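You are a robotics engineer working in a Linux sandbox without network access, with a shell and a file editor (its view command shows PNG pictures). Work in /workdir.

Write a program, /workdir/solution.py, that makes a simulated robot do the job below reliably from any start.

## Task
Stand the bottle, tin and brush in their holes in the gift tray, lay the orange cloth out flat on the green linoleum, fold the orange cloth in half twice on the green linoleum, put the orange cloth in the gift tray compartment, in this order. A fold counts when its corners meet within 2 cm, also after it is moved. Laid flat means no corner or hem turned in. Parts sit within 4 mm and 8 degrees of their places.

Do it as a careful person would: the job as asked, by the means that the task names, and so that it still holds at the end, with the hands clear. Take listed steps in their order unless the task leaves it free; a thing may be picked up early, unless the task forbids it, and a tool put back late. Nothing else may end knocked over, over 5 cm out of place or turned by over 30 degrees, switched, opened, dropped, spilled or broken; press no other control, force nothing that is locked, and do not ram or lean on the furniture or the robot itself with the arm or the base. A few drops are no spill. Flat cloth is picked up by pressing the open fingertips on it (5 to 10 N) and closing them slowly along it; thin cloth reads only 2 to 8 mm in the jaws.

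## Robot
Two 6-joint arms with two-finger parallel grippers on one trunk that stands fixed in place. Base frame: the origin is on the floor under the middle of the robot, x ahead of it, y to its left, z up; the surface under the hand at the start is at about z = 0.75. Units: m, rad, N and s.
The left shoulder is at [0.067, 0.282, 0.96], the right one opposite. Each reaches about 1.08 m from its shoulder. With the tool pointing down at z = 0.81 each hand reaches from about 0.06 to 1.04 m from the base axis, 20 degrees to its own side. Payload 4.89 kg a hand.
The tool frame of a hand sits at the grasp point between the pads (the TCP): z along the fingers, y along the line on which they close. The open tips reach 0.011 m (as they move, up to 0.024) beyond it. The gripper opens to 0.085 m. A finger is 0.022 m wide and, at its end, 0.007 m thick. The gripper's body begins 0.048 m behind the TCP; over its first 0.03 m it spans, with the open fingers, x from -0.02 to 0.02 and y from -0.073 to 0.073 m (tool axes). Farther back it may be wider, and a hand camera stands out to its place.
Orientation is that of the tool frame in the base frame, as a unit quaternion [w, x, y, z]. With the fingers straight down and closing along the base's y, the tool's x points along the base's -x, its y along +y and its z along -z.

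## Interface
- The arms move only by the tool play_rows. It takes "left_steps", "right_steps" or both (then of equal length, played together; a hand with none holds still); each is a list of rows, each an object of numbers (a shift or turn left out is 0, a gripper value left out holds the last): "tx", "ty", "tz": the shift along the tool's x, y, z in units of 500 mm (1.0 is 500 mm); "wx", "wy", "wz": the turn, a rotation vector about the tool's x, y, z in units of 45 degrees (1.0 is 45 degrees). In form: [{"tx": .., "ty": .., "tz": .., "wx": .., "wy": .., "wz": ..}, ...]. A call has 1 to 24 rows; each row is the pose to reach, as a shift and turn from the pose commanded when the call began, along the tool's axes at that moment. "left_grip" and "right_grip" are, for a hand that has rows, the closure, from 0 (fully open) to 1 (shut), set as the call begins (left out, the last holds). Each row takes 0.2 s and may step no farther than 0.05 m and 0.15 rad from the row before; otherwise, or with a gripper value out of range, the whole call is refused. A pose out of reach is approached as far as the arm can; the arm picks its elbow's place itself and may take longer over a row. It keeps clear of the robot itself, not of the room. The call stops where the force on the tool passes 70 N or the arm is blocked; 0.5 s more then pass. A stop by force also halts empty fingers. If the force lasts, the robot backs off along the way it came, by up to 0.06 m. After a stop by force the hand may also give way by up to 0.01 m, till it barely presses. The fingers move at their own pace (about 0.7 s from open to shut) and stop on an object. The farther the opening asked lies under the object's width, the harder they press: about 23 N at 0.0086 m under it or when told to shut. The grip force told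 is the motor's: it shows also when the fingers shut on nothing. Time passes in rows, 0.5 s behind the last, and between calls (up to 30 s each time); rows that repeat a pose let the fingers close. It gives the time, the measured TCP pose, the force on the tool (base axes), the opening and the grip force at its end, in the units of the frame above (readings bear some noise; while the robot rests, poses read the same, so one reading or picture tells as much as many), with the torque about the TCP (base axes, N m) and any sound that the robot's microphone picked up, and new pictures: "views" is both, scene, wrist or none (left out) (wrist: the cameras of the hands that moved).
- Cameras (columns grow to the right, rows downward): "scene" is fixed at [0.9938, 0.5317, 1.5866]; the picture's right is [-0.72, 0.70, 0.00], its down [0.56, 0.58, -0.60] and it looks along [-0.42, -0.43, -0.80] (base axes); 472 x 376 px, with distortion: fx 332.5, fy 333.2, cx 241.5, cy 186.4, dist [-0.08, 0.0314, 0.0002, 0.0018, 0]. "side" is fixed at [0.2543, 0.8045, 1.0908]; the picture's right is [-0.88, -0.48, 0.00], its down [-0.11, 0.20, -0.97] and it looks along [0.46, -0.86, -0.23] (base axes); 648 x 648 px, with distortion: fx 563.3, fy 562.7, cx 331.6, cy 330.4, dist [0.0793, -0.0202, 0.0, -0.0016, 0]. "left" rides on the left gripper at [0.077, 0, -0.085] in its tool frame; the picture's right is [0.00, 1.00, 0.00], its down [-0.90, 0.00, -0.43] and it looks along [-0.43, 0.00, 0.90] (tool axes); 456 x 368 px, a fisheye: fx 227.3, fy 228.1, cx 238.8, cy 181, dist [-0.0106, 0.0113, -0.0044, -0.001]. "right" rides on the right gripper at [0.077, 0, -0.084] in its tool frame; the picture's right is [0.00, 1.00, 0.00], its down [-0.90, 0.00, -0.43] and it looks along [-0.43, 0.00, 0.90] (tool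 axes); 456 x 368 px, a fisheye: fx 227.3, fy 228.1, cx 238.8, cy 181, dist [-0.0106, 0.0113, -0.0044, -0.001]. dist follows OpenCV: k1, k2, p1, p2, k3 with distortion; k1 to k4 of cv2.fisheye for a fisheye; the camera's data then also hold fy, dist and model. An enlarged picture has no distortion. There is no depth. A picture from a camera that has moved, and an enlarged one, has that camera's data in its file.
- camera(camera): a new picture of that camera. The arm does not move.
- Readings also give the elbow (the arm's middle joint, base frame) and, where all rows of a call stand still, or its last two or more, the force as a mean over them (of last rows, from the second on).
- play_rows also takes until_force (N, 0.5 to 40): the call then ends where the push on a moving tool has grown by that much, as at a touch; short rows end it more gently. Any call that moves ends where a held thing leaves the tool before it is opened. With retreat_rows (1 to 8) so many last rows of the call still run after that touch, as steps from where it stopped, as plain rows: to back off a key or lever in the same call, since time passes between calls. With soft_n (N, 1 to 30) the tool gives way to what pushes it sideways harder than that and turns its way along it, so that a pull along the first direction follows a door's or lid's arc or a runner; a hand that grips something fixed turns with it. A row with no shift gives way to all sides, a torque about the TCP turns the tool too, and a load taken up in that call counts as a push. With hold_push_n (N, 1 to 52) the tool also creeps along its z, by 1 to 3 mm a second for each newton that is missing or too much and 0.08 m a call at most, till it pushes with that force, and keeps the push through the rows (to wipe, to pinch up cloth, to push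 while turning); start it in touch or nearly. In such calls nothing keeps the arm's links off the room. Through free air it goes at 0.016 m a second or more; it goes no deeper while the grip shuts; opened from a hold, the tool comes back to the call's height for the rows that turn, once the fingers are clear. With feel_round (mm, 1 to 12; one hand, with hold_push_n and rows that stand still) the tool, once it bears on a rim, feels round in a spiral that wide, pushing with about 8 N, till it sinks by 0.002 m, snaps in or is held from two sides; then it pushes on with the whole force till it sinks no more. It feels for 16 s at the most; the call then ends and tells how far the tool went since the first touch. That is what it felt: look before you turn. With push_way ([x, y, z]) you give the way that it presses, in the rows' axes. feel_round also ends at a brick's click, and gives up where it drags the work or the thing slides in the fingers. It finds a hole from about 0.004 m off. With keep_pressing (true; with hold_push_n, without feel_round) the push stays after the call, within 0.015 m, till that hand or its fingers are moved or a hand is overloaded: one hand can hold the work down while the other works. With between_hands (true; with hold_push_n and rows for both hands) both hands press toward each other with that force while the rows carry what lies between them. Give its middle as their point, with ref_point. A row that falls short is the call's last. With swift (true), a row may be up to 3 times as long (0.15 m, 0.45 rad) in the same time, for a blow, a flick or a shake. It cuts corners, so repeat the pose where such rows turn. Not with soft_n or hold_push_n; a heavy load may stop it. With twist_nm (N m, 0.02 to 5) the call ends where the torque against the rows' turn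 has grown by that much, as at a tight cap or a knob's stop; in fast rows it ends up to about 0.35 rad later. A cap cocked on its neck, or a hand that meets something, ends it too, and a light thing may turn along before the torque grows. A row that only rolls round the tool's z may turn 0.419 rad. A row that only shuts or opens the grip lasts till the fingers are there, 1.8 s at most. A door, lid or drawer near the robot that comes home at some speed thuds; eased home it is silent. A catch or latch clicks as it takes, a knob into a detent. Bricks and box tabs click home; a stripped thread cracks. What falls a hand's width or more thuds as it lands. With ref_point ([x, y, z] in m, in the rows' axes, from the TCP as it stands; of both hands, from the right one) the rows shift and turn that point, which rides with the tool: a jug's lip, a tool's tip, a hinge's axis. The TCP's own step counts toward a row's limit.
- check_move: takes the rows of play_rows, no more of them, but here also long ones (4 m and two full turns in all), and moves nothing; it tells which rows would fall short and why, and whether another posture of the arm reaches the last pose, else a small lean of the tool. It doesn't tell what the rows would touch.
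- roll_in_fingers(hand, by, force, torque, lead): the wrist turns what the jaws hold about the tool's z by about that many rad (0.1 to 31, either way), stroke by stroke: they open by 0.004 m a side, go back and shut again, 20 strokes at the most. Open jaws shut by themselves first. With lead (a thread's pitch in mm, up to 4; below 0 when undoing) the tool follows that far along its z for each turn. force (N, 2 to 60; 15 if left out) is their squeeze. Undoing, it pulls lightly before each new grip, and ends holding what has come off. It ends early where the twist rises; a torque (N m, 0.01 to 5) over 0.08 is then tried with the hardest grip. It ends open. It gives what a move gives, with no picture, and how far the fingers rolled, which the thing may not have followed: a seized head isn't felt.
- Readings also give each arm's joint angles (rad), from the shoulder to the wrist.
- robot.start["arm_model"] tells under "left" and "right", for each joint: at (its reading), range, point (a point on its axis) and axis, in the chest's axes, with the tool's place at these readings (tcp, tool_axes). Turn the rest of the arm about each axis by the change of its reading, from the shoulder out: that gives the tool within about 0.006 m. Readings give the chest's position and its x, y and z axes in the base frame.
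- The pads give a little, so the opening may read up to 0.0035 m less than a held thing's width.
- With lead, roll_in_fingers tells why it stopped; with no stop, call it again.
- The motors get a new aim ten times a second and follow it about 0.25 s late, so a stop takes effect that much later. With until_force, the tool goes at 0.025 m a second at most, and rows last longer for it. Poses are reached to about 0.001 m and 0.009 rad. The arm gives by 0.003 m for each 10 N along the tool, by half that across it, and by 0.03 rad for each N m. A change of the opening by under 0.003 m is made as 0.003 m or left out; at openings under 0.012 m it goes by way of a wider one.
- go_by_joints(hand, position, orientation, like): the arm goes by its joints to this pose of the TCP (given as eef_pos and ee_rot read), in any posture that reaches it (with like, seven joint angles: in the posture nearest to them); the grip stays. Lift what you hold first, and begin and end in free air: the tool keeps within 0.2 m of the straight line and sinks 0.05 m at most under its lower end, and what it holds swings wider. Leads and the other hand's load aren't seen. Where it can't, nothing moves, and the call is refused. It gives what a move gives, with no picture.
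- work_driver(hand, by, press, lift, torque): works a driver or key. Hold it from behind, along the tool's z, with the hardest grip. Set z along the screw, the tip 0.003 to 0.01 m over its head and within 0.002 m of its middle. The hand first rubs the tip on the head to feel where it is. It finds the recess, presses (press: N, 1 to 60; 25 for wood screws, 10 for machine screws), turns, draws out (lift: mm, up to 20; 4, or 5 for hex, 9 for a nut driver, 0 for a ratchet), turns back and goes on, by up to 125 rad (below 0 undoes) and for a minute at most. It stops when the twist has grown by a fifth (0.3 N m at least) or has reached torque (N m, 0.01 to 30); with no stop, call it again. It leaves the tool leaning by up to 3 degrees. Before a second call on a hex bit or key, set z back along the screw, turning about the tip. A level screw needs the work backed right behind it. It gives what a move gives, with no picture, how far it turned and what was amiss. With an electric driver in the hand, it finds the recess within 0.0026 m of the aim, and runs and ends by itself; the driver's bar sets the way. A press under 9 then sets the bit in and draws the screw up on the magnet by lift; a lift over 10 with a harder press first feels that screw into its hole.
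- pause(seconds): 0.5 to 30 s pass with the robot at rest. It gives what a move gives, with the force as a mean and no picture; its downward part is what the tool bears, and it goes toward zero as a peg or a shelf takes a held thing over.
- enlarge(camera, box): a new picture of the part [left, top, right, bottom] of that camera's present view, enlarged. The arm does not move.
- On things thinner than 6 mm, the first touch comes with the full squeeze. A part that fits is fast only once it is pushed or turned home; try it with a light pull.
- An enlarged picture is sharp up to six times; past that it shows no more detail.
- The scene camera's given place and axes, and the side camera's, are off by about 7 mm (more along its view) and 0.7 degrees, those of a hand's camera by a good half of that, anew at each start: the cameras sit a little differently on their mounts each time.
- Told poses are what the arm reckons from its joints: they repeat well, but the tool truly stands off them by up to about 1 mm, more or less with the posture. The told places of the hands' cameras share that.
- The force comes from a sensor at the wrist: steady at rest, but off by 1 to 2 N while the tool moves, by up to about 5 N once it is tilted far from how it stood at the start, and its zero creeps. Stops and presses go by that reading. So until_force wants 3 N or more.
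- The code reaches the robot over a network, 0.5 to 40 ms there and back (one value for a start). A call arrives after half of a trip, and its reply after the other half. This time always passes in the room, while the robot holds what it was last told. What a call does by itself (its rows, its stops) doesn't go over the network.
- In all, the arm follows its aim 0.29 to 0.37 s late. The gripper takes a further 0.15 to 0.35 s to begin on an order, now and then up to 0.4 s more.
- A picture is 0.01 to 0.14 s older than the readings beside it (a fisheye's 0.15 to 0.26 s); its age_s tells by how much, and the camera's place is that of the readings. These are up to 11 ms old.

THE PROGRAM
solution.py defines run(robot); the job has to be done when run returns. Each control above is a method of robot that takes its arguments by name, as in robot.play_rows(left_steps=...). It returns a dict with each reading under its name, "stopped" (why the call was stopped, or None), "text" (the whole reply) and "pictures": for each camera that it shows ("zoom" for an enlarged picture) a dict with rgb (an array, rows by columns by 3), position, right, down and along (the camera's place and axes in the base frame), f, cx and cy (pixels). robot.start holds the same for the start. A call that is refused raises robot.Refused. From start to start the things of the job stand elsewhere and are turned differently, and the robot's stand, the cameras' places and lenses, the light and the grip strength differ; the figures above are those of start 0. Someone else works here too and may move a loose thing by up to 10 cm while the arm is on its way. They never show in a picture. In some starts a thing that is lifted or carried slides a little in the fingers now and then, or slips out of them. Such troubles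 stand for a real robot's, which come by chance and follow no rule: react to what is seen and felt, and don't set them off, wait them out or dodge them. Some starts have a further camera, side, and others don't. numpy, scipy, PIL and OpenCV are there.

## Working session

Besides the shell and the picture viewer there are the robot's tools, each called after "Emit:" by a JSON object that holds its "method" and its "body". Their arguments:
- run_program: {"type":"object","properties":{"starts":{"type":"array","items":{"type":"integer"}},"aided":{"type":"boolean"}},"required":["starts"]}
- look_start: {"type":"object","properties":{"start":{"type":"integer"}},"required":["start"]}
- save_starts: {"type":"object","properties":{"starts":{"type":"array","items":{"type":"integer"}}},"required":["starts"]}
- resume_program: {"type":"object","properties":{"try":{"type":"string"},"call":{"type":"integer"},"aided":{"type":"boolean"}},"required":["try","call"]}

Start 0 reads:
time: 0.0
left_eef_pos: [0.5717, 0.3119, 1.1007]
left_ee_rot: [0.0, 0.001, 1.0, 0.0]
left_force: [0.0, 0.0, 0.0]
left_moment: [0.0, 0.0, 0.0]
left_width: 0.0853
left_grasp_force: 0.1
left_joint angles: [-0.051, 0.038, 0.0, 1.641, 1.677, 1.571, -0.052]
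left_elbow: [0.0759, 0.4139, 1.3851]
right_eef_pos: [0.6526, -0.2875, 1.0853]
right_ee_rot: [0.0, 0.0, 1.0, 0.0]
right_force: [0.0, 0.0, 0.0]
right_moment: [0.0, 0.0, 0.0]
right_width: 0.0853
right_grasp_force: 0.0
right_joint angles: [-0.003, 0.244, 0.0, 1.442, 1.688, 1.571, -0.003]
right_elbow: [0.163, -0.413, 1.3722]
chest position: [-0.0001, -0.0, 0.9599]
chest axes: [[1.0, 0.0, 0.0], [0.0, 1.0, 0.0], [0.0, 0.0, 1.0]]
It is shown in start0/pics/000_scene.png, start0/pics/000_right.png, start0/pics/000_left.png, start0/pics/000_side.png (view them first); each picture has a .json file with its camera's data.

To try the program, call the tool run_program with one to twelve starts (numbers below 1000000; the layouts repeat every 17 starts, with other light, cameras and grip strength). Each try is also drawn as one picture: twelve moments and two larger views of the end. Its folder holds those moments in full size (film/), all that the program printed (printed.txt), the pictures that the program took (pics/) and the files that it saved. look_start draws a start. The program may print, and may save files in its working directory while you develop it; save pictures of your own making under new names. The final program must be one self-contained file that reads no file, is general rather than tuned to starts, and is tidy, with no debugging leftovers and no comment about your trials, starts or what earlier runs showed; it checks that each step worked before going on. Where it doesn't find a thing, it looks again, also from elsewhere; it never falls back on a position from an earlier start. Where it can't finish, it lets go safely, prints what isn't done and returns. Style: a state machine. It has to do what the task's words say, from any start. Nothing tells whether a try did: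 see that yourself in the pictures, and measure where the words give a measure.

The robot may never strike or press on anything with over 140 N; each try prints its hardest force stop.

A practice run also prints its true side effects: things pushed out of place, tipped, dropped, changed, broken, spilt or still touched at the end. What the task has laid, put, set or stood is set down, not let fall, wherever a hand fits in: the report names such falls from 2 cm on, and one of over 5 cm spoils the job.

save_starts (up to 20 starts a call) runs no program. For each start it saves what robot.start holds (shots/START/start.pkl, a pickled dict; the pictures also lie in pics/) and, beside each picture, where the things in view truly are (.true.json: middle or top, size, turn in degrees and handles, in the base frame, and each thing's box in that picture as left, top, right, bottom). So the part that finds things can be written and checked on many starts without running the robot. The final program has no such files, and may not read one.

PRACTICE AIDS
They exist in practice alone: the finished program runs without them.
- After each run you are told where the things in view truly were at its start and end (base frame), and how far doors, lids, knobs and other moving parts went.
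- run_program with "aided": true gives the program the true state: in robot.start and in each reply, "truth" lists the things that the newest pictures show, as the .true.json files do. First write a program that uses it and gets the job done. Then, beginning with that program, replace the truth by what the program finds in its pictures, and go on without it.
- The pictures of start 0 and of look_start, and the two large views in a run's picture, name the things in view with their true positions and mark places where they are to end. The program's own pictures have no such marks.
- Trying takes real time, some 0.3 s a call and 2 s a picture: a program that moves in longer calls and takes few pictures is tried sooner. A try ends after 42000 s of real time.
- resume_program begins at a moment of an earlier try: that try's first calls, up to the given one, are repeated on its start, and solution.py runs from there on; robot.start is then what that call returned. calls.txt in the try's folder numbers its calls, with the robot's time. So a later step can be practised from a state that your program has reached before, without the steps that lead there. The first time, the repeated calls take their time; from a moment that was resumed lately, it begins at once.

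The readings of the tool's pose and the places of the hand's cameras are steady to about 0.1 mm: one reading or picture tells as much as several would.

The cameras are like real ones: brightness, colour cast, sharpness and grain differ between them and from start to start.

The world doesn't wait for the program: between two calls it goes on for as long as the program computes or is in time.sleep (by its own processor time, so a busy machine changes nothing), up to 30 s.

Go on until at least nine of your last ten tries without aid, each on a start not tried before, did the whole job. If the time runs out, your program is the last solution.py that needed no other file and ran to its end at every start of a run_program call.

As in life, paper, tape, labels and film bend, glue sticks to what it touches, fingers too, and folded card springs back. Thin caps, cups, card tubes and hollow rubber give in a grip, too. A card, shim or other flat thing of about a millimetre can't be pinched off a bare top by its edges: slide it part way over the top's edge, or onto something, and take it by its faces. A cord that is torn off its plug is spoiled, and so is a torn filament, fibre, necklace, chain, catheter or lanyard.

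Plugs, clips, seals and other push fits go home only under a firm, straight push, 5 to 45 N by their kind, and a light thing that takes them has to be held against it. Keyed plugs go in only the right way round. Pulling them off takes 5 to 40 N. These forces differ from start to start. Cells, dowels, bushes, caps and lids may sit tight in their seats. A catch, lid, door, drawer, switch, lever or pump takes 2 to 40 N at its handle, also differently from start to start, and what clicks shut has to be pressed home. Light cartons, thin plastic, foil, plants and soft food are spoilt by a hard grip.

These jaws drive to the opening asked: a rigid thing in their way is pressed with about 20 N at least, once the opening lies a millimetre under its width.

```bash
cd /workdir; ls -laR . | head -50; cat start0/pics/*.json; nproc; free -g; python3 -c "import cv2, scipy, numpy; print(cv2.__version__, scipy.__version__, numpy.__version__)"
```

```text
.:
total 16
drwxr-xr-x  4 agent agent 4096 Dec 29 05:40 .
drwxr-xr-x 22 root  root  4096 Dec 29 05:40 ..
drwxr-xr-x  2 agent agent 4096 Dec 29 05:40 pics
drwxr-xr-x  3 agent agent 4096 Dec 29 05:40 start0

./pics:
total 8
drwxr-xr-x 2 agent agent 4096 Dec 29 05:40 .
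drwxr-xr-x 4 agent agent 4096 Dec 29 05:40 ..

./start0:
total 12
drwxr-xr-x 3 agent agent 4096 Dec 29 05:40 .
drwxr-xr-x 4 agent agent 4096 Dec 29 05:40 ..
drwxr-xr-x 2 agent agent 4096 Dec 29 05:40 pics

./start0/pics:
total 1512
drwxr-xr-x 2 agent agent   4096 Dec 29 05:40 .
drwxr-xr-x 3 agent agent   4096 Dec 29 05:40 ..
-rw-r--r-- 1 agent agent    272 Jan  1  1970 000_left.json
-rw-r--r-- 1 agent agent 279269 Jan  1  1970 000_left.png
-rw-r--r-- 1 agent agent    270 Jan  1  1970 000_right.json
-rw-r--r-- 1 agent agent 287031 Jan  1  1970 000_right.png
-rw-r--r-- 1 agent agent    273 Jan  1  1970 000_scene.json
-rw-r--r-- 1 agent agent 279851 Jan  1  1970 000_scene.png
-rw-r--r-- 1 agent agent    275 Jan  1  1970 000_side.json
-rw-r--r-- 1 agent agent 665074 Jan  1  1970 000_side.png
{"position": [0.4951, 0.3119, 1.1849], "right": [0.0016, 1.0, -0.0006], "down": [0.9033, -0.0012, 0.429], "along": [0.429, -0.0012, -0.9033], "f": 227.3, "cx": 238.8, "cy": 181.0, "fy": 228.1, "dist": [-0.0106, 0.0113, -0.0044, -0.001], "model": "fisheye", "age_s": 0.201}{"position": [0.5759, -0.2872, 1.1706], "right": [-0.0001, 1.0, 0.0003], "down": [0.9027, 0.0, 0.4303], "along": [0.4303, 0.0003, -0.9027], "f": 227.3, "cx": 238.8, "cy": 181.0, "fy": 228.1, "dist": [-0.0106, 0.0113, -0.0044, -0.001], "model": "fisheye", "age_s": 0.183}{"position": [0.9938, 0.5317, 1.5866], "right": [-0.7175, 0.6966, 0.0], "down": [0.5588, 0.5756, -0.597], "along": [-0.4158, -0.4283, -0.8023], "f": 332.5, "cx": 241.5, "cy": 186.4, "fy": 333.2, "dist": [-0.08, 0.0314, 0.0002, 0.0018, 0], "model": "radial", "age_s": 0.066}{"position": [0.2543, 0.8045, 1.0908], "right": [-0.8795, -0.4759, 0.0], "down": [-0.1083, 0.2001, -0.9738], "along": [0.4634, -0.8564, -0.2275], "f": 563.3, "cx": 331.6, "cy": 330.4, "fy":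 562.7, "dist": [0.0793, -0.0202, 0.0, -0.0016, 0], "model": "radial", "age_s": 0.099}2
               total        used        free      shared  buff/cache   available
Mem:               3           0           3           0           0           3
Swap:              0           0           0
4.12.0 1.16.1 2.3.5
```

View /workdir/start0/pics/000_scene.png

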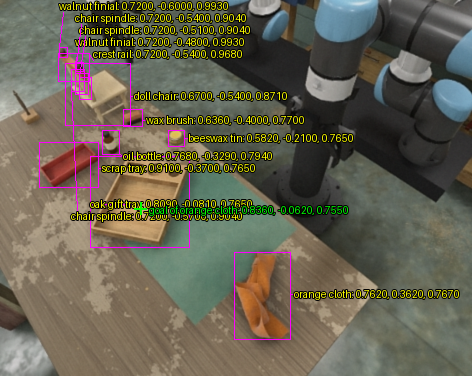

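View /workdir/start0/pics/000_right.png

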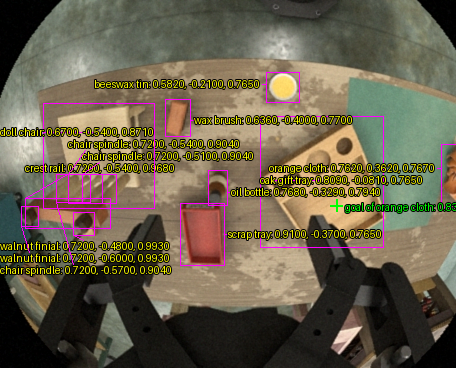

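View /workdir/start0/pics/000_left.png

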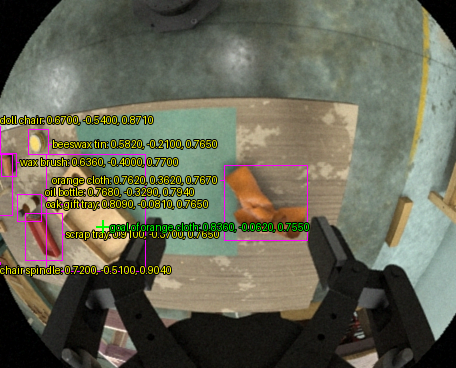

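View /workdir/start0/pics/000_side.png

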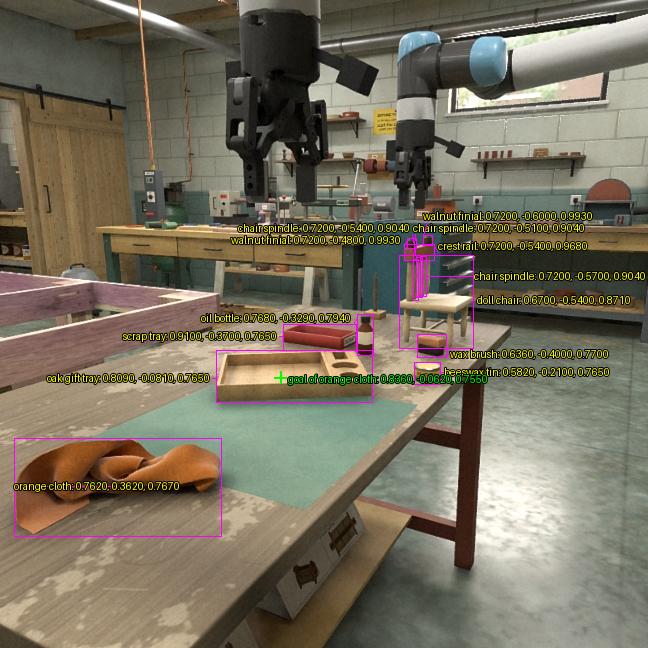

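Emit:
{"method": "save_starts", "body": {"starts": [0,1,2,3,4,5,6,7,8,9,10,11,12,13,14,15,16]}}

```text
shots/0: start.pkl, pics/000_scene.true.json, pics/000_right.true.json, pics/000_left.true.json, pics/000_side.true.json
shots/1: start.pkl, pics/000_scene.true.json, pics/000_right.true.json, pics/000_left.true.json, pics/000_side.true.json
shots/2: start.pkl, pics/000_scene.true.json, pics/000_right.true.json, pics/000_left.true.json, pics/000_side.true.json
shots/3: start.pkl, pics/000_scene.true.json, pics/000_right.true.json, pics/000_left.true.json, pics/000_side.true.json
shots/4: start.pkl, pics/000_scene.true.json, pics/000_right.true.json, pics/000_left.true.json, pics/000_side.true.json
shots/5: start.pkl, pics/000_scene.true.json, pics/000_right.true.json, pics/000_left.true.json, pics/000_side.true.json
shots/6: start.pkl, pics/000_scene.true.json, pics/000_right.true.json, pics/000_left.true.json, pics/000_side.true.json
shots/7: start.pkl, pics/000_scene.true.json, pics/000_right.true.json, pics/000_left.true.json, pics/000_side.true.json
shots/8: start.pkl, pics/000_scene.true.json, pics/000_right.true.json, pics/000_left.true.json, pics/000_side.true.json
shots/9: start.pkl, pics/000_scene.true.json, pics/000_right.true.json, pics/000_left.true.json, pics/000_side.true.json
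shots/10: start.pkl, pics/000_scene.true.json, pics/000_right.true.json, pics/000_left.true.json, pics/000_side.true.json
shots/11: start.pkl, pics/000_scene.true.json, pics/000_right.true.json, pics/000_left.true.json, pics/000_side.true.json
shots/12: start.pkl, pics/000_scene.true.json, pics/000_right.true.json, pics/000_left.true.json, pics/000_side.true.json
shots/13: start.pkl, pics/000_scene.true.json, pics/000_right.true.json, pics/000_left.true.json, pics/000_side.true.json
shots/14: start.pkl, pics/000_scene.true.json, pics/000_right.true.json, pics/000_left.true.json, pics/000_side.true.json
shots/15: start.pkl, pics/000_scene.true.json, pics/000_right.true.json, pics/000_left.true.json, pics/000_side.true.json
shots/16: start.pkl, pics/000_scene.true.json, pics/000_right.true.json, pics/000_left.true.json, pics/000_side.true.json
```

```bash
cd /workdir; ls shots/0 shots/0/pics; cat shots/0/pics/000_scene.true.json; echo; python3 -c "
import pickle
s=pickle.load(open('shots/0/start.pkl','rb'))
for k,v in s.items():
    if k=='pictures':
        for c,p in v.items(): print(c,{a:(b.shape if a=='rgb' else b) for a,b in p.items()})
    else: print(k,v)
"
```

```text
shots/0:
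pics
start.pkl

shots/0/pics:
000_left.json
000_left.png
000_left.true.json
000_right.json
000_right.png
000_right.true.json
000_scene.json
000_scene.png
000_scene.true.json
000_side.json
000_side.png
000_side.true.json
{"time_s": 0.0, "things": [{"name": "oak gift tray", "centre": [0.809, -0.081, 0.765], "size": [0.206, 0.272, 0.03], "yaw": -56.0, "tilt": 0, "foot_top_z": [0.75, 0.78], "box": [90, 156, 189, 247]}, {"name": "oil bottle", "centre": [0.768, -0.329, 0.794], "size": [0.035, 0.035, 0.089], "yaw": 12.0, "tilt": 0, "foot_top_z": [0.75, 0.839], "box": [102, 130, 119, 154]}, {"name": "beeswax tin", "centre": [0.582, -0.21, 0.765], "size": [0.05, 0.05, 0.03], "yaw": -164.0, "tilt": 0, "foot_top_z": [0.75, 0.78], "box": [168, 130, 184, 146]}, {"name": "wax brush", "centre": [0.636, -0.4, 0.77], "size": [0.06, 0.028, 0.04], "yaw": -16.0, "tilt": 0, "foot_top_z": [0.75, 0.79], "box": [123, 109, 142, 126]}, {"name": "orange cloth", "centre": [0.762, 0.362, 0.767], "corners": [[0.776, 0.478, 0.751], [0.663, 0.327, 0.769], [0.694, 0.284, 0.758], [0.84, 0.43, 0.761]], "top_z": 0.817, "own_corners": [[0.705, 0.289, 0.751], [0.757, 0.349, 0.751], [0.776, 0.478, 0.751], [0.785, 0.302, 0.76]], "lies_open": 0.21, "box": [234, 252, 290, 339]}, {"name": "green linoleum", "top": [0.74, 0.12, 0.75], "size": [0.38, 0.38], "yaw": -90.0}, {"name": "gift tray compartment", "top": [0.836, -0.062, 0.755], "size": [0.19, 0.19], "yaw": -56.0}, {"name": "walnut finial", "centre": [0.72, -0.48, 0.993], "size": [0.021, 0.021, 0.023], "yaw": -90.0, "tilt": 0, "foot_top_z": [0.981, 1.004], "box": [75, 62, 83, 71]}, {"name": "crest rail", "centre": [0.72, -0.54, 0.968], "size": [0.156, 0.02, 0.026], "yaw": -90.0, "tilt": 0, "foot_top_z": [0.955, 0.981], "box": [58, 53, 89, 81]}, {"name": "chair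 spindle", "centre": [0.72, -0.51, 0.904], "size": [0.014, 0.014, 0.126], "yaw": -90.0, "tilt": 0, "foot_top_z": [0.841, 0.966], "box": [79, 77, 91, 99]}, {"name": "chair spindle", "centre": [0.72, -0.54, 0.904], "size": [0.014, 0.014, 0.126], "yaw": -90.0, "tilt": 0, "foot_top_z": [0.841, 0.966], "box": [75, 73, 88, 94]}, {"name": "walnut finial", "centre": [0.72, -0.6, 0.993], "size": [0.021, 0.021, 0.023], "yaw": -90.0, "tilt": 0, "foot_top_z": [0.981, 1.004], "box": [59, 47, 67, 57]}, {"name": "chair spindle", "centre": [0.72, -0.57, 0.904], "size": [0.014, 0.014, 0.126], "yaw": -90.0, "tilt": 0, "foot_top_z": [0.841, 0.966], "box": [71, 69, 84, 91]}, {"name": "doll chair", "centre": [0.67, -0.54, 0.871], "size": [0.156, 0.14, 0.243], "yaw": -90.0, "tilt": 0, "foot_top_z": [0.75, 0.993], "box": [65, 63, 130, 125]}, {"name": "scrap tray", "centre": [0.91, -0.37, 0.765], "size": [0.085, 0.165, 0.03], "yaw": -90.0, "tilt": 0, "foot_top_z": [0.75, 0.78], "box": [39, 142, 98, 187]}]}
stopped None
text time: 0.0
left_eef_pos: [0.5717, 0.3119, 1.1007]
left_ee_rot: [0.0, 0.001, 1.0, 0.0]
left_force: [0.0, 0.0, 0.0]
left_moment: [0.0, 0.0, 0.0]
left_width: 0.0853
left_grasp_force: 0.1
left_joint angles: [-0.051, 0.038, 0.0, 1.641, 1.677, 1.571, -0.052]
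left_elbow: [0.0759, 0.4139, 1.3851]
right_eef_pos: [0.6526, -0.2875, 1.0853]
right_ee_rot: [0.0, 0.0, 1.0, 0.0]
right_force: [0.0, 0.0, 0.0]
right_moment: [0.0, 0.0, 0.0]
right_width: 0.0853
right_grasp_force: 0.0
right_joint angles: [-0.003, 0.244, 0.0, 1.442, 1.688, 1.571, -0.003]
right_elbow: [0.163, -0.413, 1.3722]
chest position: [-0.0001, -0.0, 0.9599]
chest axes: [[1.0, 0.0, 0.0], [0.0, 1.0, 0.0], [0.0, 0.0, 1.0]]
time 0.0
left_eef_pos [0.5717, 0.3119, 1.1007]
left_ee_rot [0.0, 0.001, 1.0, 0.0]
left_force [0.0, 0.0, 0.0]
left_moment [0.0, 0.0, 0.0]
left_width 0.0853
left_grasp_force 0.1
left_joint angles [-0.051, 0.038, 0.0, 1.641, 1.677, 1.571, -0.052]
left_elbow [0.0759, 0.4139, 1.3851]
right_eef_pos [0.6526, -0.2875, 1.0853]
right_ee_rot [0.0, 0.0, 1.0, 0.0]
right_force [0.0, 0.0, 0.0]
right_moment [0.0, 0.0, 0.0]
right_width 0.0853
right_grasp_force 0.0
right_joint angles [-0.003, 0.244, 0.0, 1.442, 1.688, 1.571, -0.003]
right_elbow [0.163, -0.413, 1.3722]
chest position [-0.0001, -0.0, 0.9599]
chest axes [[1.0, 0.0, 0.0], [0.0, 1.0, 0.0], [0.0, 0.0, 1.0]]
scene {'position': array([0.9938, 0.5317, 1.5866]), 'right': array([-0.7175,  0.6966,  0.    ]), 'down': array([ 0.5588,  0.5756, -0.597 ]), 'along': array([-0.4158, -0.4283, -0.8023]), 'f': 332.5, 'cx': 241.5, 'cy': 186.4, 'fy': 333.2, 'dist': array([-0.08  ,  0.0314,  0.0002,  0.0018,  0.    ]), 'model': 'radial', 'age_s': 0.066, 'rgb': (376, 472, 3)}
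right {'position': array([ 0.5759, -0.2872,  1.1706]), 'right': array([-1.e-04,  1.e+00,  3.e-04]), 'down': array([0.9027, 0.    , 0.4303]), 'along': array([ 4.303e-01,  3.000e-04, -9.027e-01]), 'f': 227.3, 'cx': 238.8, 'cy': 181.0, 'fy': 228.1, 'dist': array([-0.0106,  0.0113, -0.0044, -0.001 ]), 'model': 'fisheye', 'age_s': 0.183, 'rgb': (368, 456, 3)}
left {'position': array([0.4951, 0.3119, 1.1849]), 'right': array([ 1.6e-03,  1.0e+00, -6.0e-04]), 'down': array([ 0.9033, -0.0012,  0.429 ]), 'along': array([ 0.429 , -0.0012, -0.9033]), 'f': 227.3, 'cx': 238.8, 'cy': 181.0, 'fy': 228.1, 'dist': array([-0.0106,  0.0113, -0.0044, -0.001 ]), 'model': 'fisheye', 'age_s': 0.201, 'rgb': (368, 456, 3)}
side {'position': array([0.2543, 0.8045, 1.0908]), 'right': array([-0.8795, -0.4759,  0.    ]), 'down': array([-0.1083,  0.2001, -0.9738]), 'along': array([ 0.4634, -0.8564, -0.2275]), 'f': 563.3, 'cx': 331.6, 'cy': 330.4, 'fy': 562.7, 'dist': array([ 0.0793, -0.0202,  0.    , -0.0016,  0.    ]), 'model': 'radial', 'age_s': 0.099, 'rgb': (648, 648, 3)}
arm_model {'left': {'at': [-0.05114, 0.03787, 0.0, 1.64009, 1.67761, 1.57027, -0.05271], 'range': [[-2.96706, 2.96706], [-1.65806, 1.95477], [0.0, 0.0], [0.03491, 2.86234], [-1.15192, 4.76475], [-2.96706, 2.96706], [-3.05433, 3.05433]], 'point': [[0.06, 0.42, 0.0], [0.0671, 0.2822, 0.0], [0.0671, 0.2822, 0.0], [0.0765, 0.4138, 0.4247], [0.4657, 0.4338, 0.3827], [0.4722, 0.3069, 0.3827], [0.572, 0.312, 0.2827]], 'axis': [[0.0, 0.0, -1.0], [-0.0512, 0.9987, 0.0], [0.0, 0.0, 0.0], [-0.0512, 0.9987, 0.0], [0.0512, -0.9987, 0.0], [0.9987, 0.0512, -0.0005], [0.0004, 0.0005, 1.0]], 'slides': [False, False, False, False, False, False, False], 'tcp': [0.572, 0.3119, 0.1406], 'tool_axes': [[-1.0, 0.0015, 0.0004], [0.0015, 1.0, -0.0005], [-0.0004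, -0.0005, -1.0]]}, 'right': {'at': [-0.00297, 0.24365, 0.0, 1.44251, 1.68686, 1.57027, -0.00349], 'range': [[-2.96706, 2.96706], [-1.65806, 1.95477], [0.0, 0.0], [0.03491, 2.86234], [-1.15192, 4.76475], [-2.96706, 2.96706], [-3.05433, 3.05433]], 'point': [[0.06, -0.42, 0.0], [0.0604, -0.282, 0.0], [0.0604, -0.282, 0.0], [0.1626, -0.4133, 0.4124], [0.5519, -0.4144, 0.3673], [0.5523, -0.2874, 0.3673], [0.6524, -0.2877, 0.2674]], 'axis': [[0.0, 0.0, 1.0], [0.0029, 1.0, 0.0], [0.0, 0.0, 0.0], [0.0029, 1.0, 0.0], [-0.0029, -1.0, 0.0], [-1.0, 0.0029, -0.0007], [0.0007, 0.0005, -1.0]], 'slides': [False, False, False, False, False, False, False], 'tcp': [0.6525, -0.2876, 0.1254], 'tool_axes': [[-1.0, -0.0005, -0.0007], [-0.0005, 1.0, 0.0005], [0.0007, 0.0005, -1.0]]}}
```

```bash
cd /workdir; mkdir -p dev; cat > dev/ls.py <<'E'
import json,glob,pickle,numpy as np,cv2
for s in range(17):
    T={}
    for f in glob.glob(f'shots/{s}/pics/*.true.json'):
        for t in json.load(open(f))['things']: T[t['name']]=t
    st=pickle.load(open(f'shots/{s}/start.pkl','rb'))
    print('==',s,list(st['pictures']),st['left_eef_pos'],st['right_eef_pos'],st['chest position'],st['pictures']['scene']['position'])
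    for n,t in T.items():
        if n in('walnut finial','crest rail','chair spindle'):continue
        print('  ',n,{k:v for k,v in t.items() if k not in('name','box','corners','tilt')})
ims=[]
for s in range(17):
    st=pickle.load(open(f'shots/{s}/start.pkl','rb'))
    ims.append(cv2.resize(st['pictures']['scene']['rgb'],(472,376)))
ims.append(np.zeros_like(ims[0]))
cv2.imwrite('dev/m1.png',np.vstack([np.hstack(ims[i*3:i*3+3]) for i in range(3)])[:,:,::-1])
cv2.imwrite('dev/m2.png',np.vstack([np.hstack(ims[i*3:i*3+3]) for i in range(3,6)])[:,:,::-1])
E
python3 dev/ls.py
```

```text
== 0 ['scene', 'right', 'left', 'side'] [0.5717, 0.3119, 1.1007] [0.6526, -0.2875, 1.0853] [-0.0001, -0.0, 0.9599] [0.9938 0.5317 1.5866]
   oak gift tray {'centre': [0.809, -0.081, 0.765], 'size': [0.206, 0.272, 0.03], 'yaw': -56.0, 'foot_top_z': [0.75, 0.78]}
   oil bottle {'centre': [0.768, -0.329, 0.794], 'size': [0.035, 0.035, 0.089], 'yaw': 12.0, 'foot_top_z': [0.75, 0.839]}
   beeswax tin {'centre': [0.582, -0.21, 0.765], 'size': [0.05, 0.05, 0.03], 'yaw': -164.0, 'foot_top_z': [0.75, 0.78]}
   wax brush {'centre': [0.636, -0.4, 0.77], 'size': [0.06, 0.028, 0.04], 'yaw': -16.0, 'foot_top_z': [0.75, 0.79]}
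   orange cloth {'centre': [0.762, 0.362, 0.767], 'top_z': 0.817, 'own_corners': [[0.705, 0.289, 0.751], [0.757, 0.349, 0.751], [0.776, 0.478, 0.751], [0.785, 0.302, 0.76]], 'lies_open': 0.21}
   green linoleum {'top': [0.74, 0.12, 0.75], 'size': [0.38, 0.38], 'yaw': -90.0}
   gift tray compartment {'top': [0.836, -0.062, 0.755], 'size': [0.19, 0.19], 'yaw': -56.0}
   doll chair {'centre': [0.67, -0.54, 0.871], 'size': [0.156, 0.14, 0.243], 'yaw': -90.0, 'foot_top_z': [0.75, 0.993]}
   scrap tray {'centre': [0.91, -0.37, 0.765], 'size': [0.085, 0.165, 0.03], 'yaw': -90.0, 'foot_top_z': [0.75, 0.78]}
== 1 ['scene', 'right', 'left', 'side'] [0.5701, 0.2628, 1.014] [0.612, -0.3505, 1.0015] [-0.0001, -0.0002, 0.9602] [0.9608 0.6161 1.491 ]
   oak gift tray {'centre': [0.767, -0.159, 0.765], 'size': [0.206, 0.272, 0.03], 'yaw': -3.0, 'foot_top_z': [0.75, 0.78]}
   oil bottle {'centre': [0.589, -0.364, 0.794], 'size': [0.035, 0.035, 0.089], 'yaw': -98.0, 'foot_top_z': [0.75, 0.839]}
   beeswax tin {'centre': [0.754, -0.367, 0.765], 'size': [0.05, 0.05, 0.03], 'yaw': 166.0, 'foot_top_z': [0.75, 0.78]}
   wax brush {'centre': [0.61, -0.243, 0.77], 'size': [0.06, 0.028, 0.04], 'yaw': -64.0, 'foot_top_z': [0.75, 0.79]}
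   orange cloth {'centre': [0.75, 0.291, 0.766], 'top_z': 0.811, 'own_corners': [[0.67, 0.237, 0.751], [0.732, 0.286, 0.751], [0.799, 0.399, 0.751], [0.763, 0.216, 0.776]], 'lies_open': 0.22}
   green linoleum {'top': [0.74, 0.02, 0.75], 'size': [0.38, 0.38], 'yaw': -90.0}
   gift tray compartment {'top': [0.769, -0.126, 0.755], 'size': [0.19, 0.19], 'yaw': -3.0}
   doll chair {'centre': [0.67, -0.64, 0.871], 'size': [0.156, 0.14, 0.243], 'yaw': -90.0, 'foot_top_z': [0.75, 0.993]}
   scrap tray {'centre': [0.91, -0.47, 0.765], 'size': [0.085, 0.165, 0.03], 'yaw': -90.0, 'foot_top_z': [0.75, 0.78]}
== 2 ['scene', 'right', 'left', 'side'] [0.5339, 0.1709, 1.0837] [0.5908, -0.2466, 1.0648] [0.0001, -0.0, 0.9602] [ 1.2439 -0.1403  1.6246]
   oak gift tray {'centre': [0.832, -0.234, 0.765], 'size': [0.206, 0.272, 0.03], 'yaw': -84.0, 'foot_top_z': [0.75, 0.78]}
   oil bottle {'centre': [0.76, -0.416, 0.794], 'size': [0.035, 0.035, 0.089], 'yaw': -124.0, 'foot_top_z': [0.75, 0.839]}
   beeswax tin {'centre': [0.637, -0.14, 0.765], 'size': [0.05, 0.05, 0.03], 'yaw': -164.0, 'foot_top_z': [0.75, 0.78]}
   wax brush {'centre': [0.633, -0.312, 0.77], 'size': [0.06, 0.028, 0.04], 'yaw': 40.0, 'foot_top_z': [0.75, 0.79]}
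   orange cloth {'centre': [0.782, 0.41, 0.768], 'top_z': 0.793, 'own_corners': [[0.669, 0.375, 0.77], [0.775, 0.418, 0.751], [0.792, 0.506, 0.751], [0.742, 0.344, 0.776]], 'lies_open': 0.25}
   green linoleum {'top': [0.79, 0.07, 0.75], 'size': [0.38, 0.38], 'yaw': -90.0}
   gift tray compartment {'top': [0.865, -0.23, 0.755], 'size': [0.19, 0.19], 'yaw': -84.0}
   doll chair {'centre': [0.72, -0.59, 0.871], 'size': [0.156, 0.14, 0.243], 'yaw': -90.0, 'foot_top_z': [0.75, 0.993]}
== 3 ['scene', 'right', 'left', 'side'] [0.5731, 0.3537, 1.0442] [0.5188, -0.2115, 1.059] [0.0001, 0.0001, 0.96] [1.236  0.2505 1.5408]
   oak gift tray {'centre': [0.831, -0.155, 0.765], 'size': [0.206, 0.272, 0.03], 'yaw': 76.0, 'foot_top_z': [0.75, 0.78]}
   oil bottle {'centre': [0.584, -0.274, 0.794], 'size': [0.035, 0.035, 0.089], 'yaw': -34.0, 'foot_top_z': [0.75, 0.839]}
   beeswax tin {'centre': [0.6, -0.101, 0.765], 'size': [0.05, 0.05, 0.03], 'yaw': -102.0, 'foot_top_z': [0.75, 0.78]}
   wax brush {'centre': [0.573, -0.195, 0.77], 'size': [0.06, 0.028, 0.04], 'yaw': 106.0, 'foot_top_z': [0.75, 0.79]}
   orange cloth {'centre': [0.765, 0.367, 0.769], 'top_z': 0.812, 'own_corners': [[0.683, 0.302, 0.751], [0.753, 0.35, 0.751], [0.79, 0.477, 0.751], [0.797, 0.303, 0.751]], 'lies_open': 0.22}
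   green linoleum {'top': [0.74, 0.12, 0.75], 'size': [0.38, 0.38], 'yaw': -90.0}
   gift tray compartment {'top': [0.799, -0.147, 0.755], 'size': [0.19, 0.19], 'yaw': 76.0}
   doll chair {'centre': [0.67, -0.54, 0.871], 'size': [0.156, 0.14, 0.243], 'yaw': -90.0, 'foot_top_z': [0.75, 0.993]}
== 4 ['scene', 'right', 'left', 'side'] [0.5213, 0.2053, 1.0521] [0.6151, -0.2945, 1.0109] [0.0001, 0.0, 0.9602] [ 0.927  -0.6587  1.6187]
   oak gift tray {'centre': [0.875, -0.195, 0.765], 'size': [0.206, 0.272, 0.03], 'yaw': -82.0, 'foot_top_z': [0.75, 0.78]}
   oil bottle {'centre': [0.646, -0.472, 0.794], 'size': [0.035, 0.035, 0.089], 'yaw': 147.0, 'foot_top_z': [0.75, 0.839]}
   beeswax tin {'centre': [0.652, -0.235, 0.765], 'size': [0.05, 0.05, 0.03], 'yaw': -131.0, 'foot_top_z': [0.75, 0.78]}
   wax brush {'centre': [0.773, -0.46, 0.77], 'size': [0.06, 0.028, 0.04], 'yaw': -114.0, 'foot_top_z': [0.75, 0.79]}
   orange cloth {'centre': [0.759, 0.273, 0.769], 'top_z': 0.818, 'own_corners': [[0.672, 0.238, 0.751], [0.761, 0.247, 0.751], [0.842, 0.361, 0.751], [0.748, 0.206, 0.78]], 'lies_open': 0.21}
   green linoleum {'top': [0.74, 0.02, 0.75], 'size': [0.38, 0.38], 'yaw': -90.0}
   gift tray compartment {'top': [0.907, -0.191, 0.755], 'size': [0.19, 0.19], 'yaw': -82.0}
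   doll chair {'centre': [0.67, -0.64, 0.871], 'size': [0.156, 0.14, 0.243], 'yaw': -90.0, 'foot_top_z': [0.75, 0.993]}
   scrap tray {'centre': [0.91, -0.47, 0.765], 'size': [0.085, 0.165, 0.03], 'yaw': -90.0, 'foot_top_z': [0.75, 0.78]}
== 5 ['scene', 'right', 'left', 'side'] [0.659, 0.3645, 1.0917] [0.5134, -0.2245, 1.1004] [0.0001, 0.0001, 0.9599] [ 1.0684 -0.4367  1.5266]
   oak gift tray {'centre': [0.792, -0.07, 0.765], 'size': [0.206, 0.272, 0.03], 'yaw': 11.0, 'foot_top_z': [0.75, 0.78]}
   oil bottle {'centre': [0.594, -0.118, 0.794], 'size': [0.035, 0.035, 0.089], 'yaw': 136.0, 'foot_top_z': [0.75, 0.839]}
   beeswax tin {'centre': [0.584, -0.269, 0.765], 'size': [0.05, 0.05, 0.03], 'yaw': 3.0, 'foot_top_z': [0.75, 0.78]}
   wax brush {'centre': [0.712, -0.302, 0.77], 'size': [0.06, 0.028, 0.04], 'yaw': -20.0, 'foot_top_z': [0.75, 0.79]}
   orange cloth {'centre': [0.79, 0.388, 0.766], 'top_z': 0.796, 'own_corners': [[0.717, 0.331, 0.751], [0.774, 0.371, 0.751], [0.842, 0.497, 0.751], [0.842, 0.312, 0.751]], 'lies_open': 0.28}
   green linoleum {'top': [0.74, 0.12, 0.75], 'size': [0.38, 0.38], 'yaw': -90.0}
   gift tray compartment {'top': [0.786, -0.038, 0.755], 'size': [0.19, 0.19], 'yaw': 11.0}
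   doll chair {'centre': [0.67, -0.54, 0.871], 'size': [0.156, 0.14, 0.243], 'yaw': -90.0, 'foot_top_z': [0.75, 0.993]}
== 6 ['scene', 'right', 'left', 'side'] [0.5023, 0.2487, 1.038] [0.6614, -0.3142, 1.0067] [0.0001, -0.0001, 0.96] [1.0108 0.5044 1.6411]
   oak gift tray {'centre': [0.881, -0.116, 0.765], 'size': [0.206, 0.272, 0.03], 'yaw': -87.0, 'foot_top_z': [0.75, 0.78]}
   oil bottle {'centre': [0.622, -0.321, 0.794], 'size': [0.035, 0.035, 0.089], 'yaw': -168.0, 'foot_top_z': [0.75, 0.839]}
   beeswax tin {'centre': [0.667, -0.159, 0.765], 'size': [0.05, 0.05, 0.03], 'yaw': 9.0, 'foot_top_z': [0.75, 0.78]}
   wax brush {'centre': [0.598, -0.24, 0.77], 'size': [0.06, 0.028, 0.04], 'yaw': 80.0, 'foot_top_z': [0.75, 0.79]}
   orange cloth {'centre': [0.73, 0.358, 0.766], 'top_z': 0.815, 'own_corners': [[0.649, 0.317, 0.751], [0.72, 0.345, 0.751], [0.816, 0.448, 0.751], [0.727, 0.291, 0.765]], 'lies_open': 0.22}
   green linoleum {'top': [0.74, 0.12, 0.75], 'size': [0.38, 0.38], 'yaw': -90.0}
   gift tray compartment {'top': [0.914, -0.114, 0.755], 'size': [0.19, 0.19], 'yaw': -87.0}
   doll chair {'centre': [0.67, -0.54, 0.871], 'size': [0.156, 0.14, 0.243], 'yaw': -90.0, 'foot_top_z': [0.75, 0.993]}
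   scrap tray {'centre': [0.91, -0.37, 0.765], 'size': [0.085, 0.165, 0.03], 'yaw': -90.0, 'foot_top_z': [0.75, 0.78]}
== 7 ['scene', 'right', 'left', 'side'] [0.5265, 0.3383, 1.0877] [0.5948, -0.1833, 1.0271] [-0.0, 0.0002, 0.96] [ 1.2697 -0.3646  1.4508]
   oak gift tray {'centre': [0.848, -0.09, 0.765], 'size': [0.206, 0.272, 0.03], 'yaw': -27.0, 'foot_top_z': [0.75, 0.78]}
   oil bottle {'centre': [0.595, -0.316, 0.794], 'size': [0.035, 0.035, 0.089], 'yaw': -176.0, 'foot_top_z': [0.75, 0.839]}
   beeswax tin {'centre': [0.641, -0.081, 0.765], 'size': [0.05, 0.05, 0.03], 'yaw': -88.0, 'foot_top_z': [0.75, 0.78]}
   wax brush {'centre': [0.591, -0.161, 0.77], 'size': [0.06, 0.028, 0.04], 'yaw': 24.0, 'foot_top_z': [0.75, 0.79]}
   orange cloth {'centre': [0.714, 0.407, 0.765], 'top_z': 0.8, 'own_corners': [[0.634, 0.353, 0.751], [0.7, 0.383, 0.751], [0.766, 0.515, 0.751], [0.757, 0.328, 0.751]], 'lies_open': 0.29}
   green linoleum {'top': [0.74, 0.12, 0.75], 'size': [0.38, 0.38], 'yaw': -90.0}
   gift tray compartment {'top': [0.863, -0.061, 0.755], 'size': [0.19, 0.19], 'yaw': -27.0}
   doll chair {'centre': [0.67, -0.54, 0.871], 'size': [0.156, 0.14, 0.243], 'yaw': -90.0, 'foot_top_z': [0.75, 0.993]}
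== 8 ['scene', 'right', 'left', 'side'] [0.5378, 0.1563, 1.0631] [0.6029, -0.301, 1.0551] [-0.0, -0.0, 0.9599] [ 1.2801 -0.619   1.4129]
   oak gift tray {'centre': [0.888, -0.154, 0.765], 'size': [0.206, 0.272, 0.03], 'yaw': -15.0, 'foot_top_z': [0.75, 0.78]}
   oil bottle {'centre': [0.643, -0.45, 0.794], 'size': [0.035, 0.035, 0.089], 'yaw': -145.0, 'foot_top_z': [0.75, 0.839]}
   beeswax tin {'centre': [0.671, -0.2, 0.765], 'size': [0.05, 0.05, 0.03], 'yaw': -76.0, 'foot_top_z': [0.75, 0.78]}
   wax brush {'centre': [0.644, -0.341, 0.77], 'size': [0.06, 0.028, 0.04], 'yaw': -110.0, 'foot_top_z': [0.75, 0.79]}
   orange cloth {'centre': [0.776, 0.315, 0.77], 'top_z': 0.814, 'own_corners': [[0.716, 0.225, 0.751], [0.781, 0.307, 0.751], [0.761, 0.418, 0.751], [0.783, 0.26, 0.79]], 'lies_open': 0.19}
   green linoleum {'top': [0.74, 0.02, 0.75], 'size': [0.38, 0.38], 'yaw': -90.0}
   gift tray compartment {'top': [0.897, -0.122, 0.755], 'size': [0.19, 0.19], 'yaw': -15.0}
   doll chair {'centre': [0.67, -0.64, 0.871], 'size': [0.156, 0.14, 0.243], 'yaw': -90.0, 'foot_top_z': [0.75, 0.993]}
== 9 ['scene', 'right', 'left', 'side'] [0.5463, 0.1248, 1.0249] [0.5945, -0.248, 1.0095] [-0.0, 0.0002, 0.9601] [ 1.1189 -0.6567  1.5503]
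   oak gift tray {'centre': [0.875, -0.2, 0.765], 'size': [0.206, 0.272, 0.03], 'yaw': -110.0, 'foot_top_z': [0.75, 0.78]}
   oil bottle {'centre': [0.61, -0.365, 0.794], 'size': [0.035, 0.035, 0.089], 'yaw': -140.0, 'foot_top_z': [0.75, 0.839]}
   beeswax tin {'centre': [0.619, -0.485, 0.765], 'size': [0.05, 0.05, 0.03], 'yaw': 117.0, 'foot_top_z': [0.75, 0.78]}
   wax brush {'centre': [0.662, -0.21, 0.77], 'size': [0.06, 0.028, 0.04], 'yaw': 81.0, 'foot_top_z': [0.75, 0.79]}
   orange cloth {'centre': [0.804, 0.293, 0.766], 'top_z': 0.799, 'own_corners': [[0.739, 0.235, 0.751], [0.8, 0.278, 0.751], [0.852, 0.399, 0.751], [0.827, 0.224, 0.751]], 'lies_open': 0.27}
   green linoleum {'top': [0.74, 0.02, 0.75], 'size': [0.38, 0.38], 'yaw': -90.0}
   gift tray compartment {'top': [0.906, -0.211, 0.755], 'size': [0.19, 0.19], 'yaw': -110.0}
   doll chair {'centre': [0.67, -0.64, 0.871], 'size': [0.156, 0.14, 0.243], 'yaw': -90.0, 'foot_top_z': [0.75, 0.993]}
== 10 ['scene', 'right', 'left', 'side'] [0.523, 0.2002, 1.0485] [0.5137, -0.3439, 1.0833] [0.0001, -0.0002, 0.9599] [1.2405 0.1253 1.6384]
   oak gift tray {'centre': [0.928, -0.272, 0.765], 'size': [0.206, 0.272, 0.03], 'yaw': 85.0, 'foot_top_z': [0.75, 0.78]}
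   oil bottle {'centre': [0.668, -0.3, 0.794], 'size': [0.035, 0.035, 0.089], 'yaw': 21.0, 'foot_top_z': [0.75, 0.839]}
   beeswax tin {'centre': [0.588, -0.235, 0.765], 'size': [0.05, 0.05, 0.03], 'yaw': 117.0, 'foot_top_z': [0.75, 0.78]}
   wax brush {'centre': [0.592, -0.416, 0.77], 'size': [0.06, 0.028, 0.04], 'yaw': -65.0, 'foot_top_z': [0.75, 0.79]}
   orange cloth {'centre': [0.718, 0.369, 0.764], 'top_z': 0.797, 'own_corners': [[0.65, 0.311, 0.751], [0.703, 0.354, 0.751], [0.764, 0.477, 0.751], [0.757, 0.299, 0.751]], 'lies_open': 0.28}
   green linoleum {'top': [0.74, 0.02, 0.75], 'size': [0.38, 0.38], 'yaw': -90.0}
   gift tray compartment {'top': [0.895, -0.269, 0.755], 'size': [0.19, 0.19], 'yaw': 85.0}
   doll chair {'centre': [0.67, -0.64, 0.871], 'size': [0.156, 0.14, 0.243], 'yaw': -90.0, 'foot_top_z': [0.75, 0.993]}
== 11 ['scene', 'right', 'left', 'side'] [0.5354, 0.166, 1.0291] [0.5891, -0.3728, 1.0603] [0.0, -0.0001, 0.96] [0.8624 0.4897 1.5953]
   oak gift tray {'centre': [0.821, -0.21, 0.765], 'size': [0.206, 0.272, 0.03], 'yaw': 11.0, 'foot_top_z': [0.75, 0.78]}
   oil bottle {'centre': [0.614, -0.441, 0.794], 'size': [0.035, 0.035, 0.089], 'yaw': -101.0, 'foot_top_z': [0.75, 0.839]}
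   beeswax tin {'centre': [0.581, -0.224, 0.765], 'size': [0.05, 0.05, 0.03], 'yaw': -125.0, 'foot_top_z': [0.75, 0.78]}
   wax brush {'centre': [0.648, -0.333, 0.77], 'size': [0.06, 0.028, 0.04], 'yaw': 178.0, 'foot_top_z': [0.75, 0.79]}
   orange cloth {'centre': [0.68, 0.31, 0.766], 'top_z': 0.818, 'own_corners': [[0.617, 0.234, 0.751], [0.677, 0.29, 0.751], [0.69, 0.426, 0.751], [0.699, 0.245, 0.752]], 'lies_open': 0.21}
   green linoleum {'top': [0.74, 0.02, 0.75], 'size': [0.38, 0.38], 'yaw': -90.0}
   gift tray compartment {'top': [0.814, -0.177, 0.755], 'size': [0.19, 0.19], 'yaw': 11.0}
   doll chair {'centre': [0.67, -0.64, 0.871], 'size': [0.156, 0.14, 0.243], 'yaw': -90.0, 'foot_top_z': [0.75, 0.993]}
== 12 ['scene', 'right', 'left', 'side'] [0.5997, 0.2222, 0.9928] [0.5811, -0.2298, 1.0558] [-0.0001, -0.0001, 0.9601] [0.8912 0.73   1.3724]
   oak gift tray {'centre': [0.87, -0.138, 0.765], 'size': [0.206, 0.272, 0.03], 'yaw': -101.0, 'foot_top_z': [0.75, 0.78]}
   oil bottle {'centre': [0.653, -0.317, 0.794], 'size': [0.035, 0.035, 0.089], 'yaw': -25.0, 'foot_top_z': [0.75, 0.839]}
   beeswax tin {'centre': [0.659, -0.147, 0.765], 'size': [0.05, 0.05, 0.03], 'yaw': -86.0, 'foot_top_z': [0.75, 0.78]}
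   wax brush {'centre': [0.657, -0.219, 0.77], 'size': [0.06, 0.028, 0.04], 'yaw': -157.0, 'foot_top_z': [0.75, 0.79]}
   orange cloth {'centre': [0.84, 0.368, 0.769], 'top_z': 0.819, 'own_corners': [[0.75, 0.315, 0.751], [0.842, 0.351, 0.751], [0.905, 0.47, 0.751], [0.821, 0.31, 0.777]], 'lies_open': 0.21}
   green linoleum {'top': [0.79, 0.07, 0.75], 'size': [0.38, 0.38], 'yaw': -90.0}
   gift tray compartment {'top': [0.902, -0.144, 0.755], 'size': [0.19, 0.19], 'yaw': -101.0}
   doll chair {'centre': [0.72, -0.59, 0.871], 'size': [0.156, 0.14, 0.243], 'yaw': -90.0, 'foot_top_z': [0.75, 0.993]}
== 13 ['scene', 'right', 'left', 'side'] [0.5335, 0.1715, 1.0718] [0.6358, -0.2486, 1.027] [-0.0001, -0.0001, 0.9601] [1.3043 0.3227 1.4127]
   oak gift tray {'centre': [0.794, -0.244, 0.765], 'size': [0.206, 0.272, 0.03], 'yaw': -91.0, 'foot_top_z': [0.75, 0.78]}
   oil bottle {'centre': [0.757, -0.438, 0.794], 'size': [0.035, 0.035, 0.089], 'yaw': -146.0, 'foot_top_z': [0.75, 0.839]}
   beeswax tin {'centre': [0.574, -0.132, 0.765], 'size': [0.05, 0.05, 0.03], 'yaw': -35.0, 'foot_top_z': [0.75, 0.78]}
   wax brush {'centre': [0.591, -0.288, 0.77], 'size': [0.06, 0.028, 0.04], 'yaw': 44.0, 'foot_top_z': [0.75, 0.79]}
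   orange cloth {'centre': [0.684, 0.36, 0.768], 'top_z': 0.812, 'own_corners': [[0.574, 0.337, 0.754], [0.667, 0.346, 0.751], [0.762, 0.458, 0.751], [0.678, 0.297, 0.763]], 'lies_open': 0.24}
   green linoleum {'top': [0.74, 0.07, 0.75], 'size': [0.38, 0.38], 'yaw': -90.0}
   gift tray compartment {'top': [0.827, -0.245, 0.755], 'size': [0.19, 0.19], 'yaw': -91.0}
   doll chair {'centre': [0.67, -0.59, 0.871], 'size': [0.156, 0.14, 0.243], 'yaw': -90.0, 'foot_top_z': [0.75, 0.993]}
   scrap tray {'centre': [0.91, -0.42, 0.765], 'size': [0.085, 0.165, 0.03], 'yaw': -90.0, 'foot_top_z': [0.75, 0.78]}
== 14 ['scene', 'right', 'left', 'side'] [0.5541, 0.083, 1.076] [0.656, -0.4014, 0.9939] [0.0001, 0.0, 0.96] [1.3615 0.2115 1.3577]
   oak gift tray {'centre': [0.789, -0.339, 0.765], 'size': [0.206, 0.272, 0.03], 'yaw': -106.0, 'foot_top_z': [0.75, 0.78]}
   oil bottle {'centre': [0.579, -0.561, 0.794], 'size': [0.035, 0.035, 0.089], 'yaw': 179.0, 'foot_top_z': [0.75, 0.839]}
   beeswax tin {'centre': [0.567, -0.346, 0.765], 'size': [0.05, 0.05, 0.03], 'yaw': -45.0, 'foot_top_z': [0.75, 0.78]}
   wax brush {'centre': [0.661, -0.53, 0.77], 'size': [0.06, 0.028, 0.04], 'yaw': -13.0, 'foot_top_z': [0.75, 0.79]}
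   orange cloth {'centre': [0.733, 0.209, 0.767], 'top_z': 0.814, 'own_corners': [[0.663, 0.153, 0.751], [0.723, 0.195, 0.751], [0.801, 0.31, 0.751], [0.733, 0.153, 0.766]], 'lies_open': 0.2}
   green linoleum {'top': [0.74, -0.08, 0.75], 'size': [0.38, 0.38], 'yaw': -90.0}
   gift tray compartment {'top': [0.821, -0.348, 0.755], 'size': [0.19, 0.19], 'yaw': -106.0}
   doll chair {'centre': [0.67, -0.74, 0.871], 'size': [0.156, 0.14, 0.243], 'yaw': -90.0, 'foot_top_z': [0.75, 0.993]}
   scrap tray {'centre': [0.91, -0.57, 0.765], 'size': [0.085, 0.165, 0.03], 'yaw': -90.0, 'foot_top_z': [0.75, 0.78]}
== 15 ['scene', 'right', 'left', 'side'] [0.5757, 0.2309, 1.087] [0.5866, -0.2948, 1.0786] [-0.0, 0.0001, 0.96] [ 1.2772 -0.026   1.6393]
   oak gift tray {'centre': [0.887, -0.164, 0.765], 'size': [0.206, 0.272, 0.03], 'yaw': -60.0, 'foot_top_z': [0.75, 0.78]}
   oil bottle {'centre': [0.66, -0.454, 0.794], 'size': [0.035, 0.035, 0.089], 'yaw': -52.0, 'foot_top_z': [0.75, 0.839]}
   beeswax tin {'centre': [0.635, -0.208, 0.765], 'size': [0.05, 0.05, 0.03], 'yaw': -97.0, 'foot_top_z': [0.75, 0.78]}
   wax brush {'centre': [0.614, -0.313, 0.77], 'size': [0.06, 0.028, 0.04], 'yaw': -85.0, 'foot_top_z': [0.75, 0.79]}
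   orange cloth {'centre': [0.774, 0.293, 0.765], 'top_z': 0.794, 'own_corners': [[0.708, 0.229, 0.751], [0.761, 0.281, 0.751], [0.811, 0.406, 0.751], [0.807, 0.226, 0.751]], 'lies_open': 0.27}
   green linoleum {'top': [0.79, 0.02, 0.75], 'size': [0.38, 0.38], 'yaw': -90.0}
   gift tray compartment {'top': [0.915, -0.147, 0.755], 'size': [0.19, 0.19], 'yaw': -60.0}
   doll chair {'centre': [0.72, -0.64, 0.871], 'size': [0.156, 0.14, 0.243], 'yaw': -90.0, 'foot_top_z': [0.75, 0.993]}
== 16 ['scene', 'right', 'left', 'side'] [0.5512, 0.1, 1.1003] [0.6157, -0.3664, 1.0343] [-0.0001, -0.0001, 0.96] [0.9385 0.4848 1.5846]
   oak gift tray {'centre': [0.876, -0.303, 0.765], 'size': [0.206, 0.272, 0.03], 'yaw': -119.0, 'foot_top_z': [0.75, 0.78]}
   oil bottle {'centre': [0.71, -0.539, 0.794], 'size': [0.035, 0.035, 0.089], 'yaw': 59.0, 'foot_top_z': [0.75, 0.839]}
   beeswax tin {'centre': [0.632, -0.383, 0.765], 'size': [0.05, 0.05, 0.03], 'yaw': 108.0, 'foot_top_z': [0.75, 0.78]}
   wax brush {'centre': [0.623, -0.468, 0.77], 'size': [0.06, 0.028, 0.04], 'yaw': -114.0, 'foot_top_z': [0.75, 0.79]}
   orange cloth {'centre': [0.72, 0.198, 0.765], 'top_z': 0.799, 'own_corners': [[0.634, 0.138, 0.751], [0.703, 0.182, 0.751], [0.788, 0.298, 0.751], [0.792, 0.135, 0.751]], 'lies_open': 0.25}
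   green linoleum {'top': [0.74, -0.08, 0.75], 'size': [0.38, 0.38], 'yaw': -90.0}
   gift tray compartment {'top': [0.905, -0.319, 0.755], 'size': [0.19, 0.19], 'yaw': -119.0}
   doll chair {'centre': [0.67, -0.74, 0.871], 'size': [0.156, 0.14, 0.243], 'yaw': -90.0, 'foot_top_z': [0.75, 0.993]}
```

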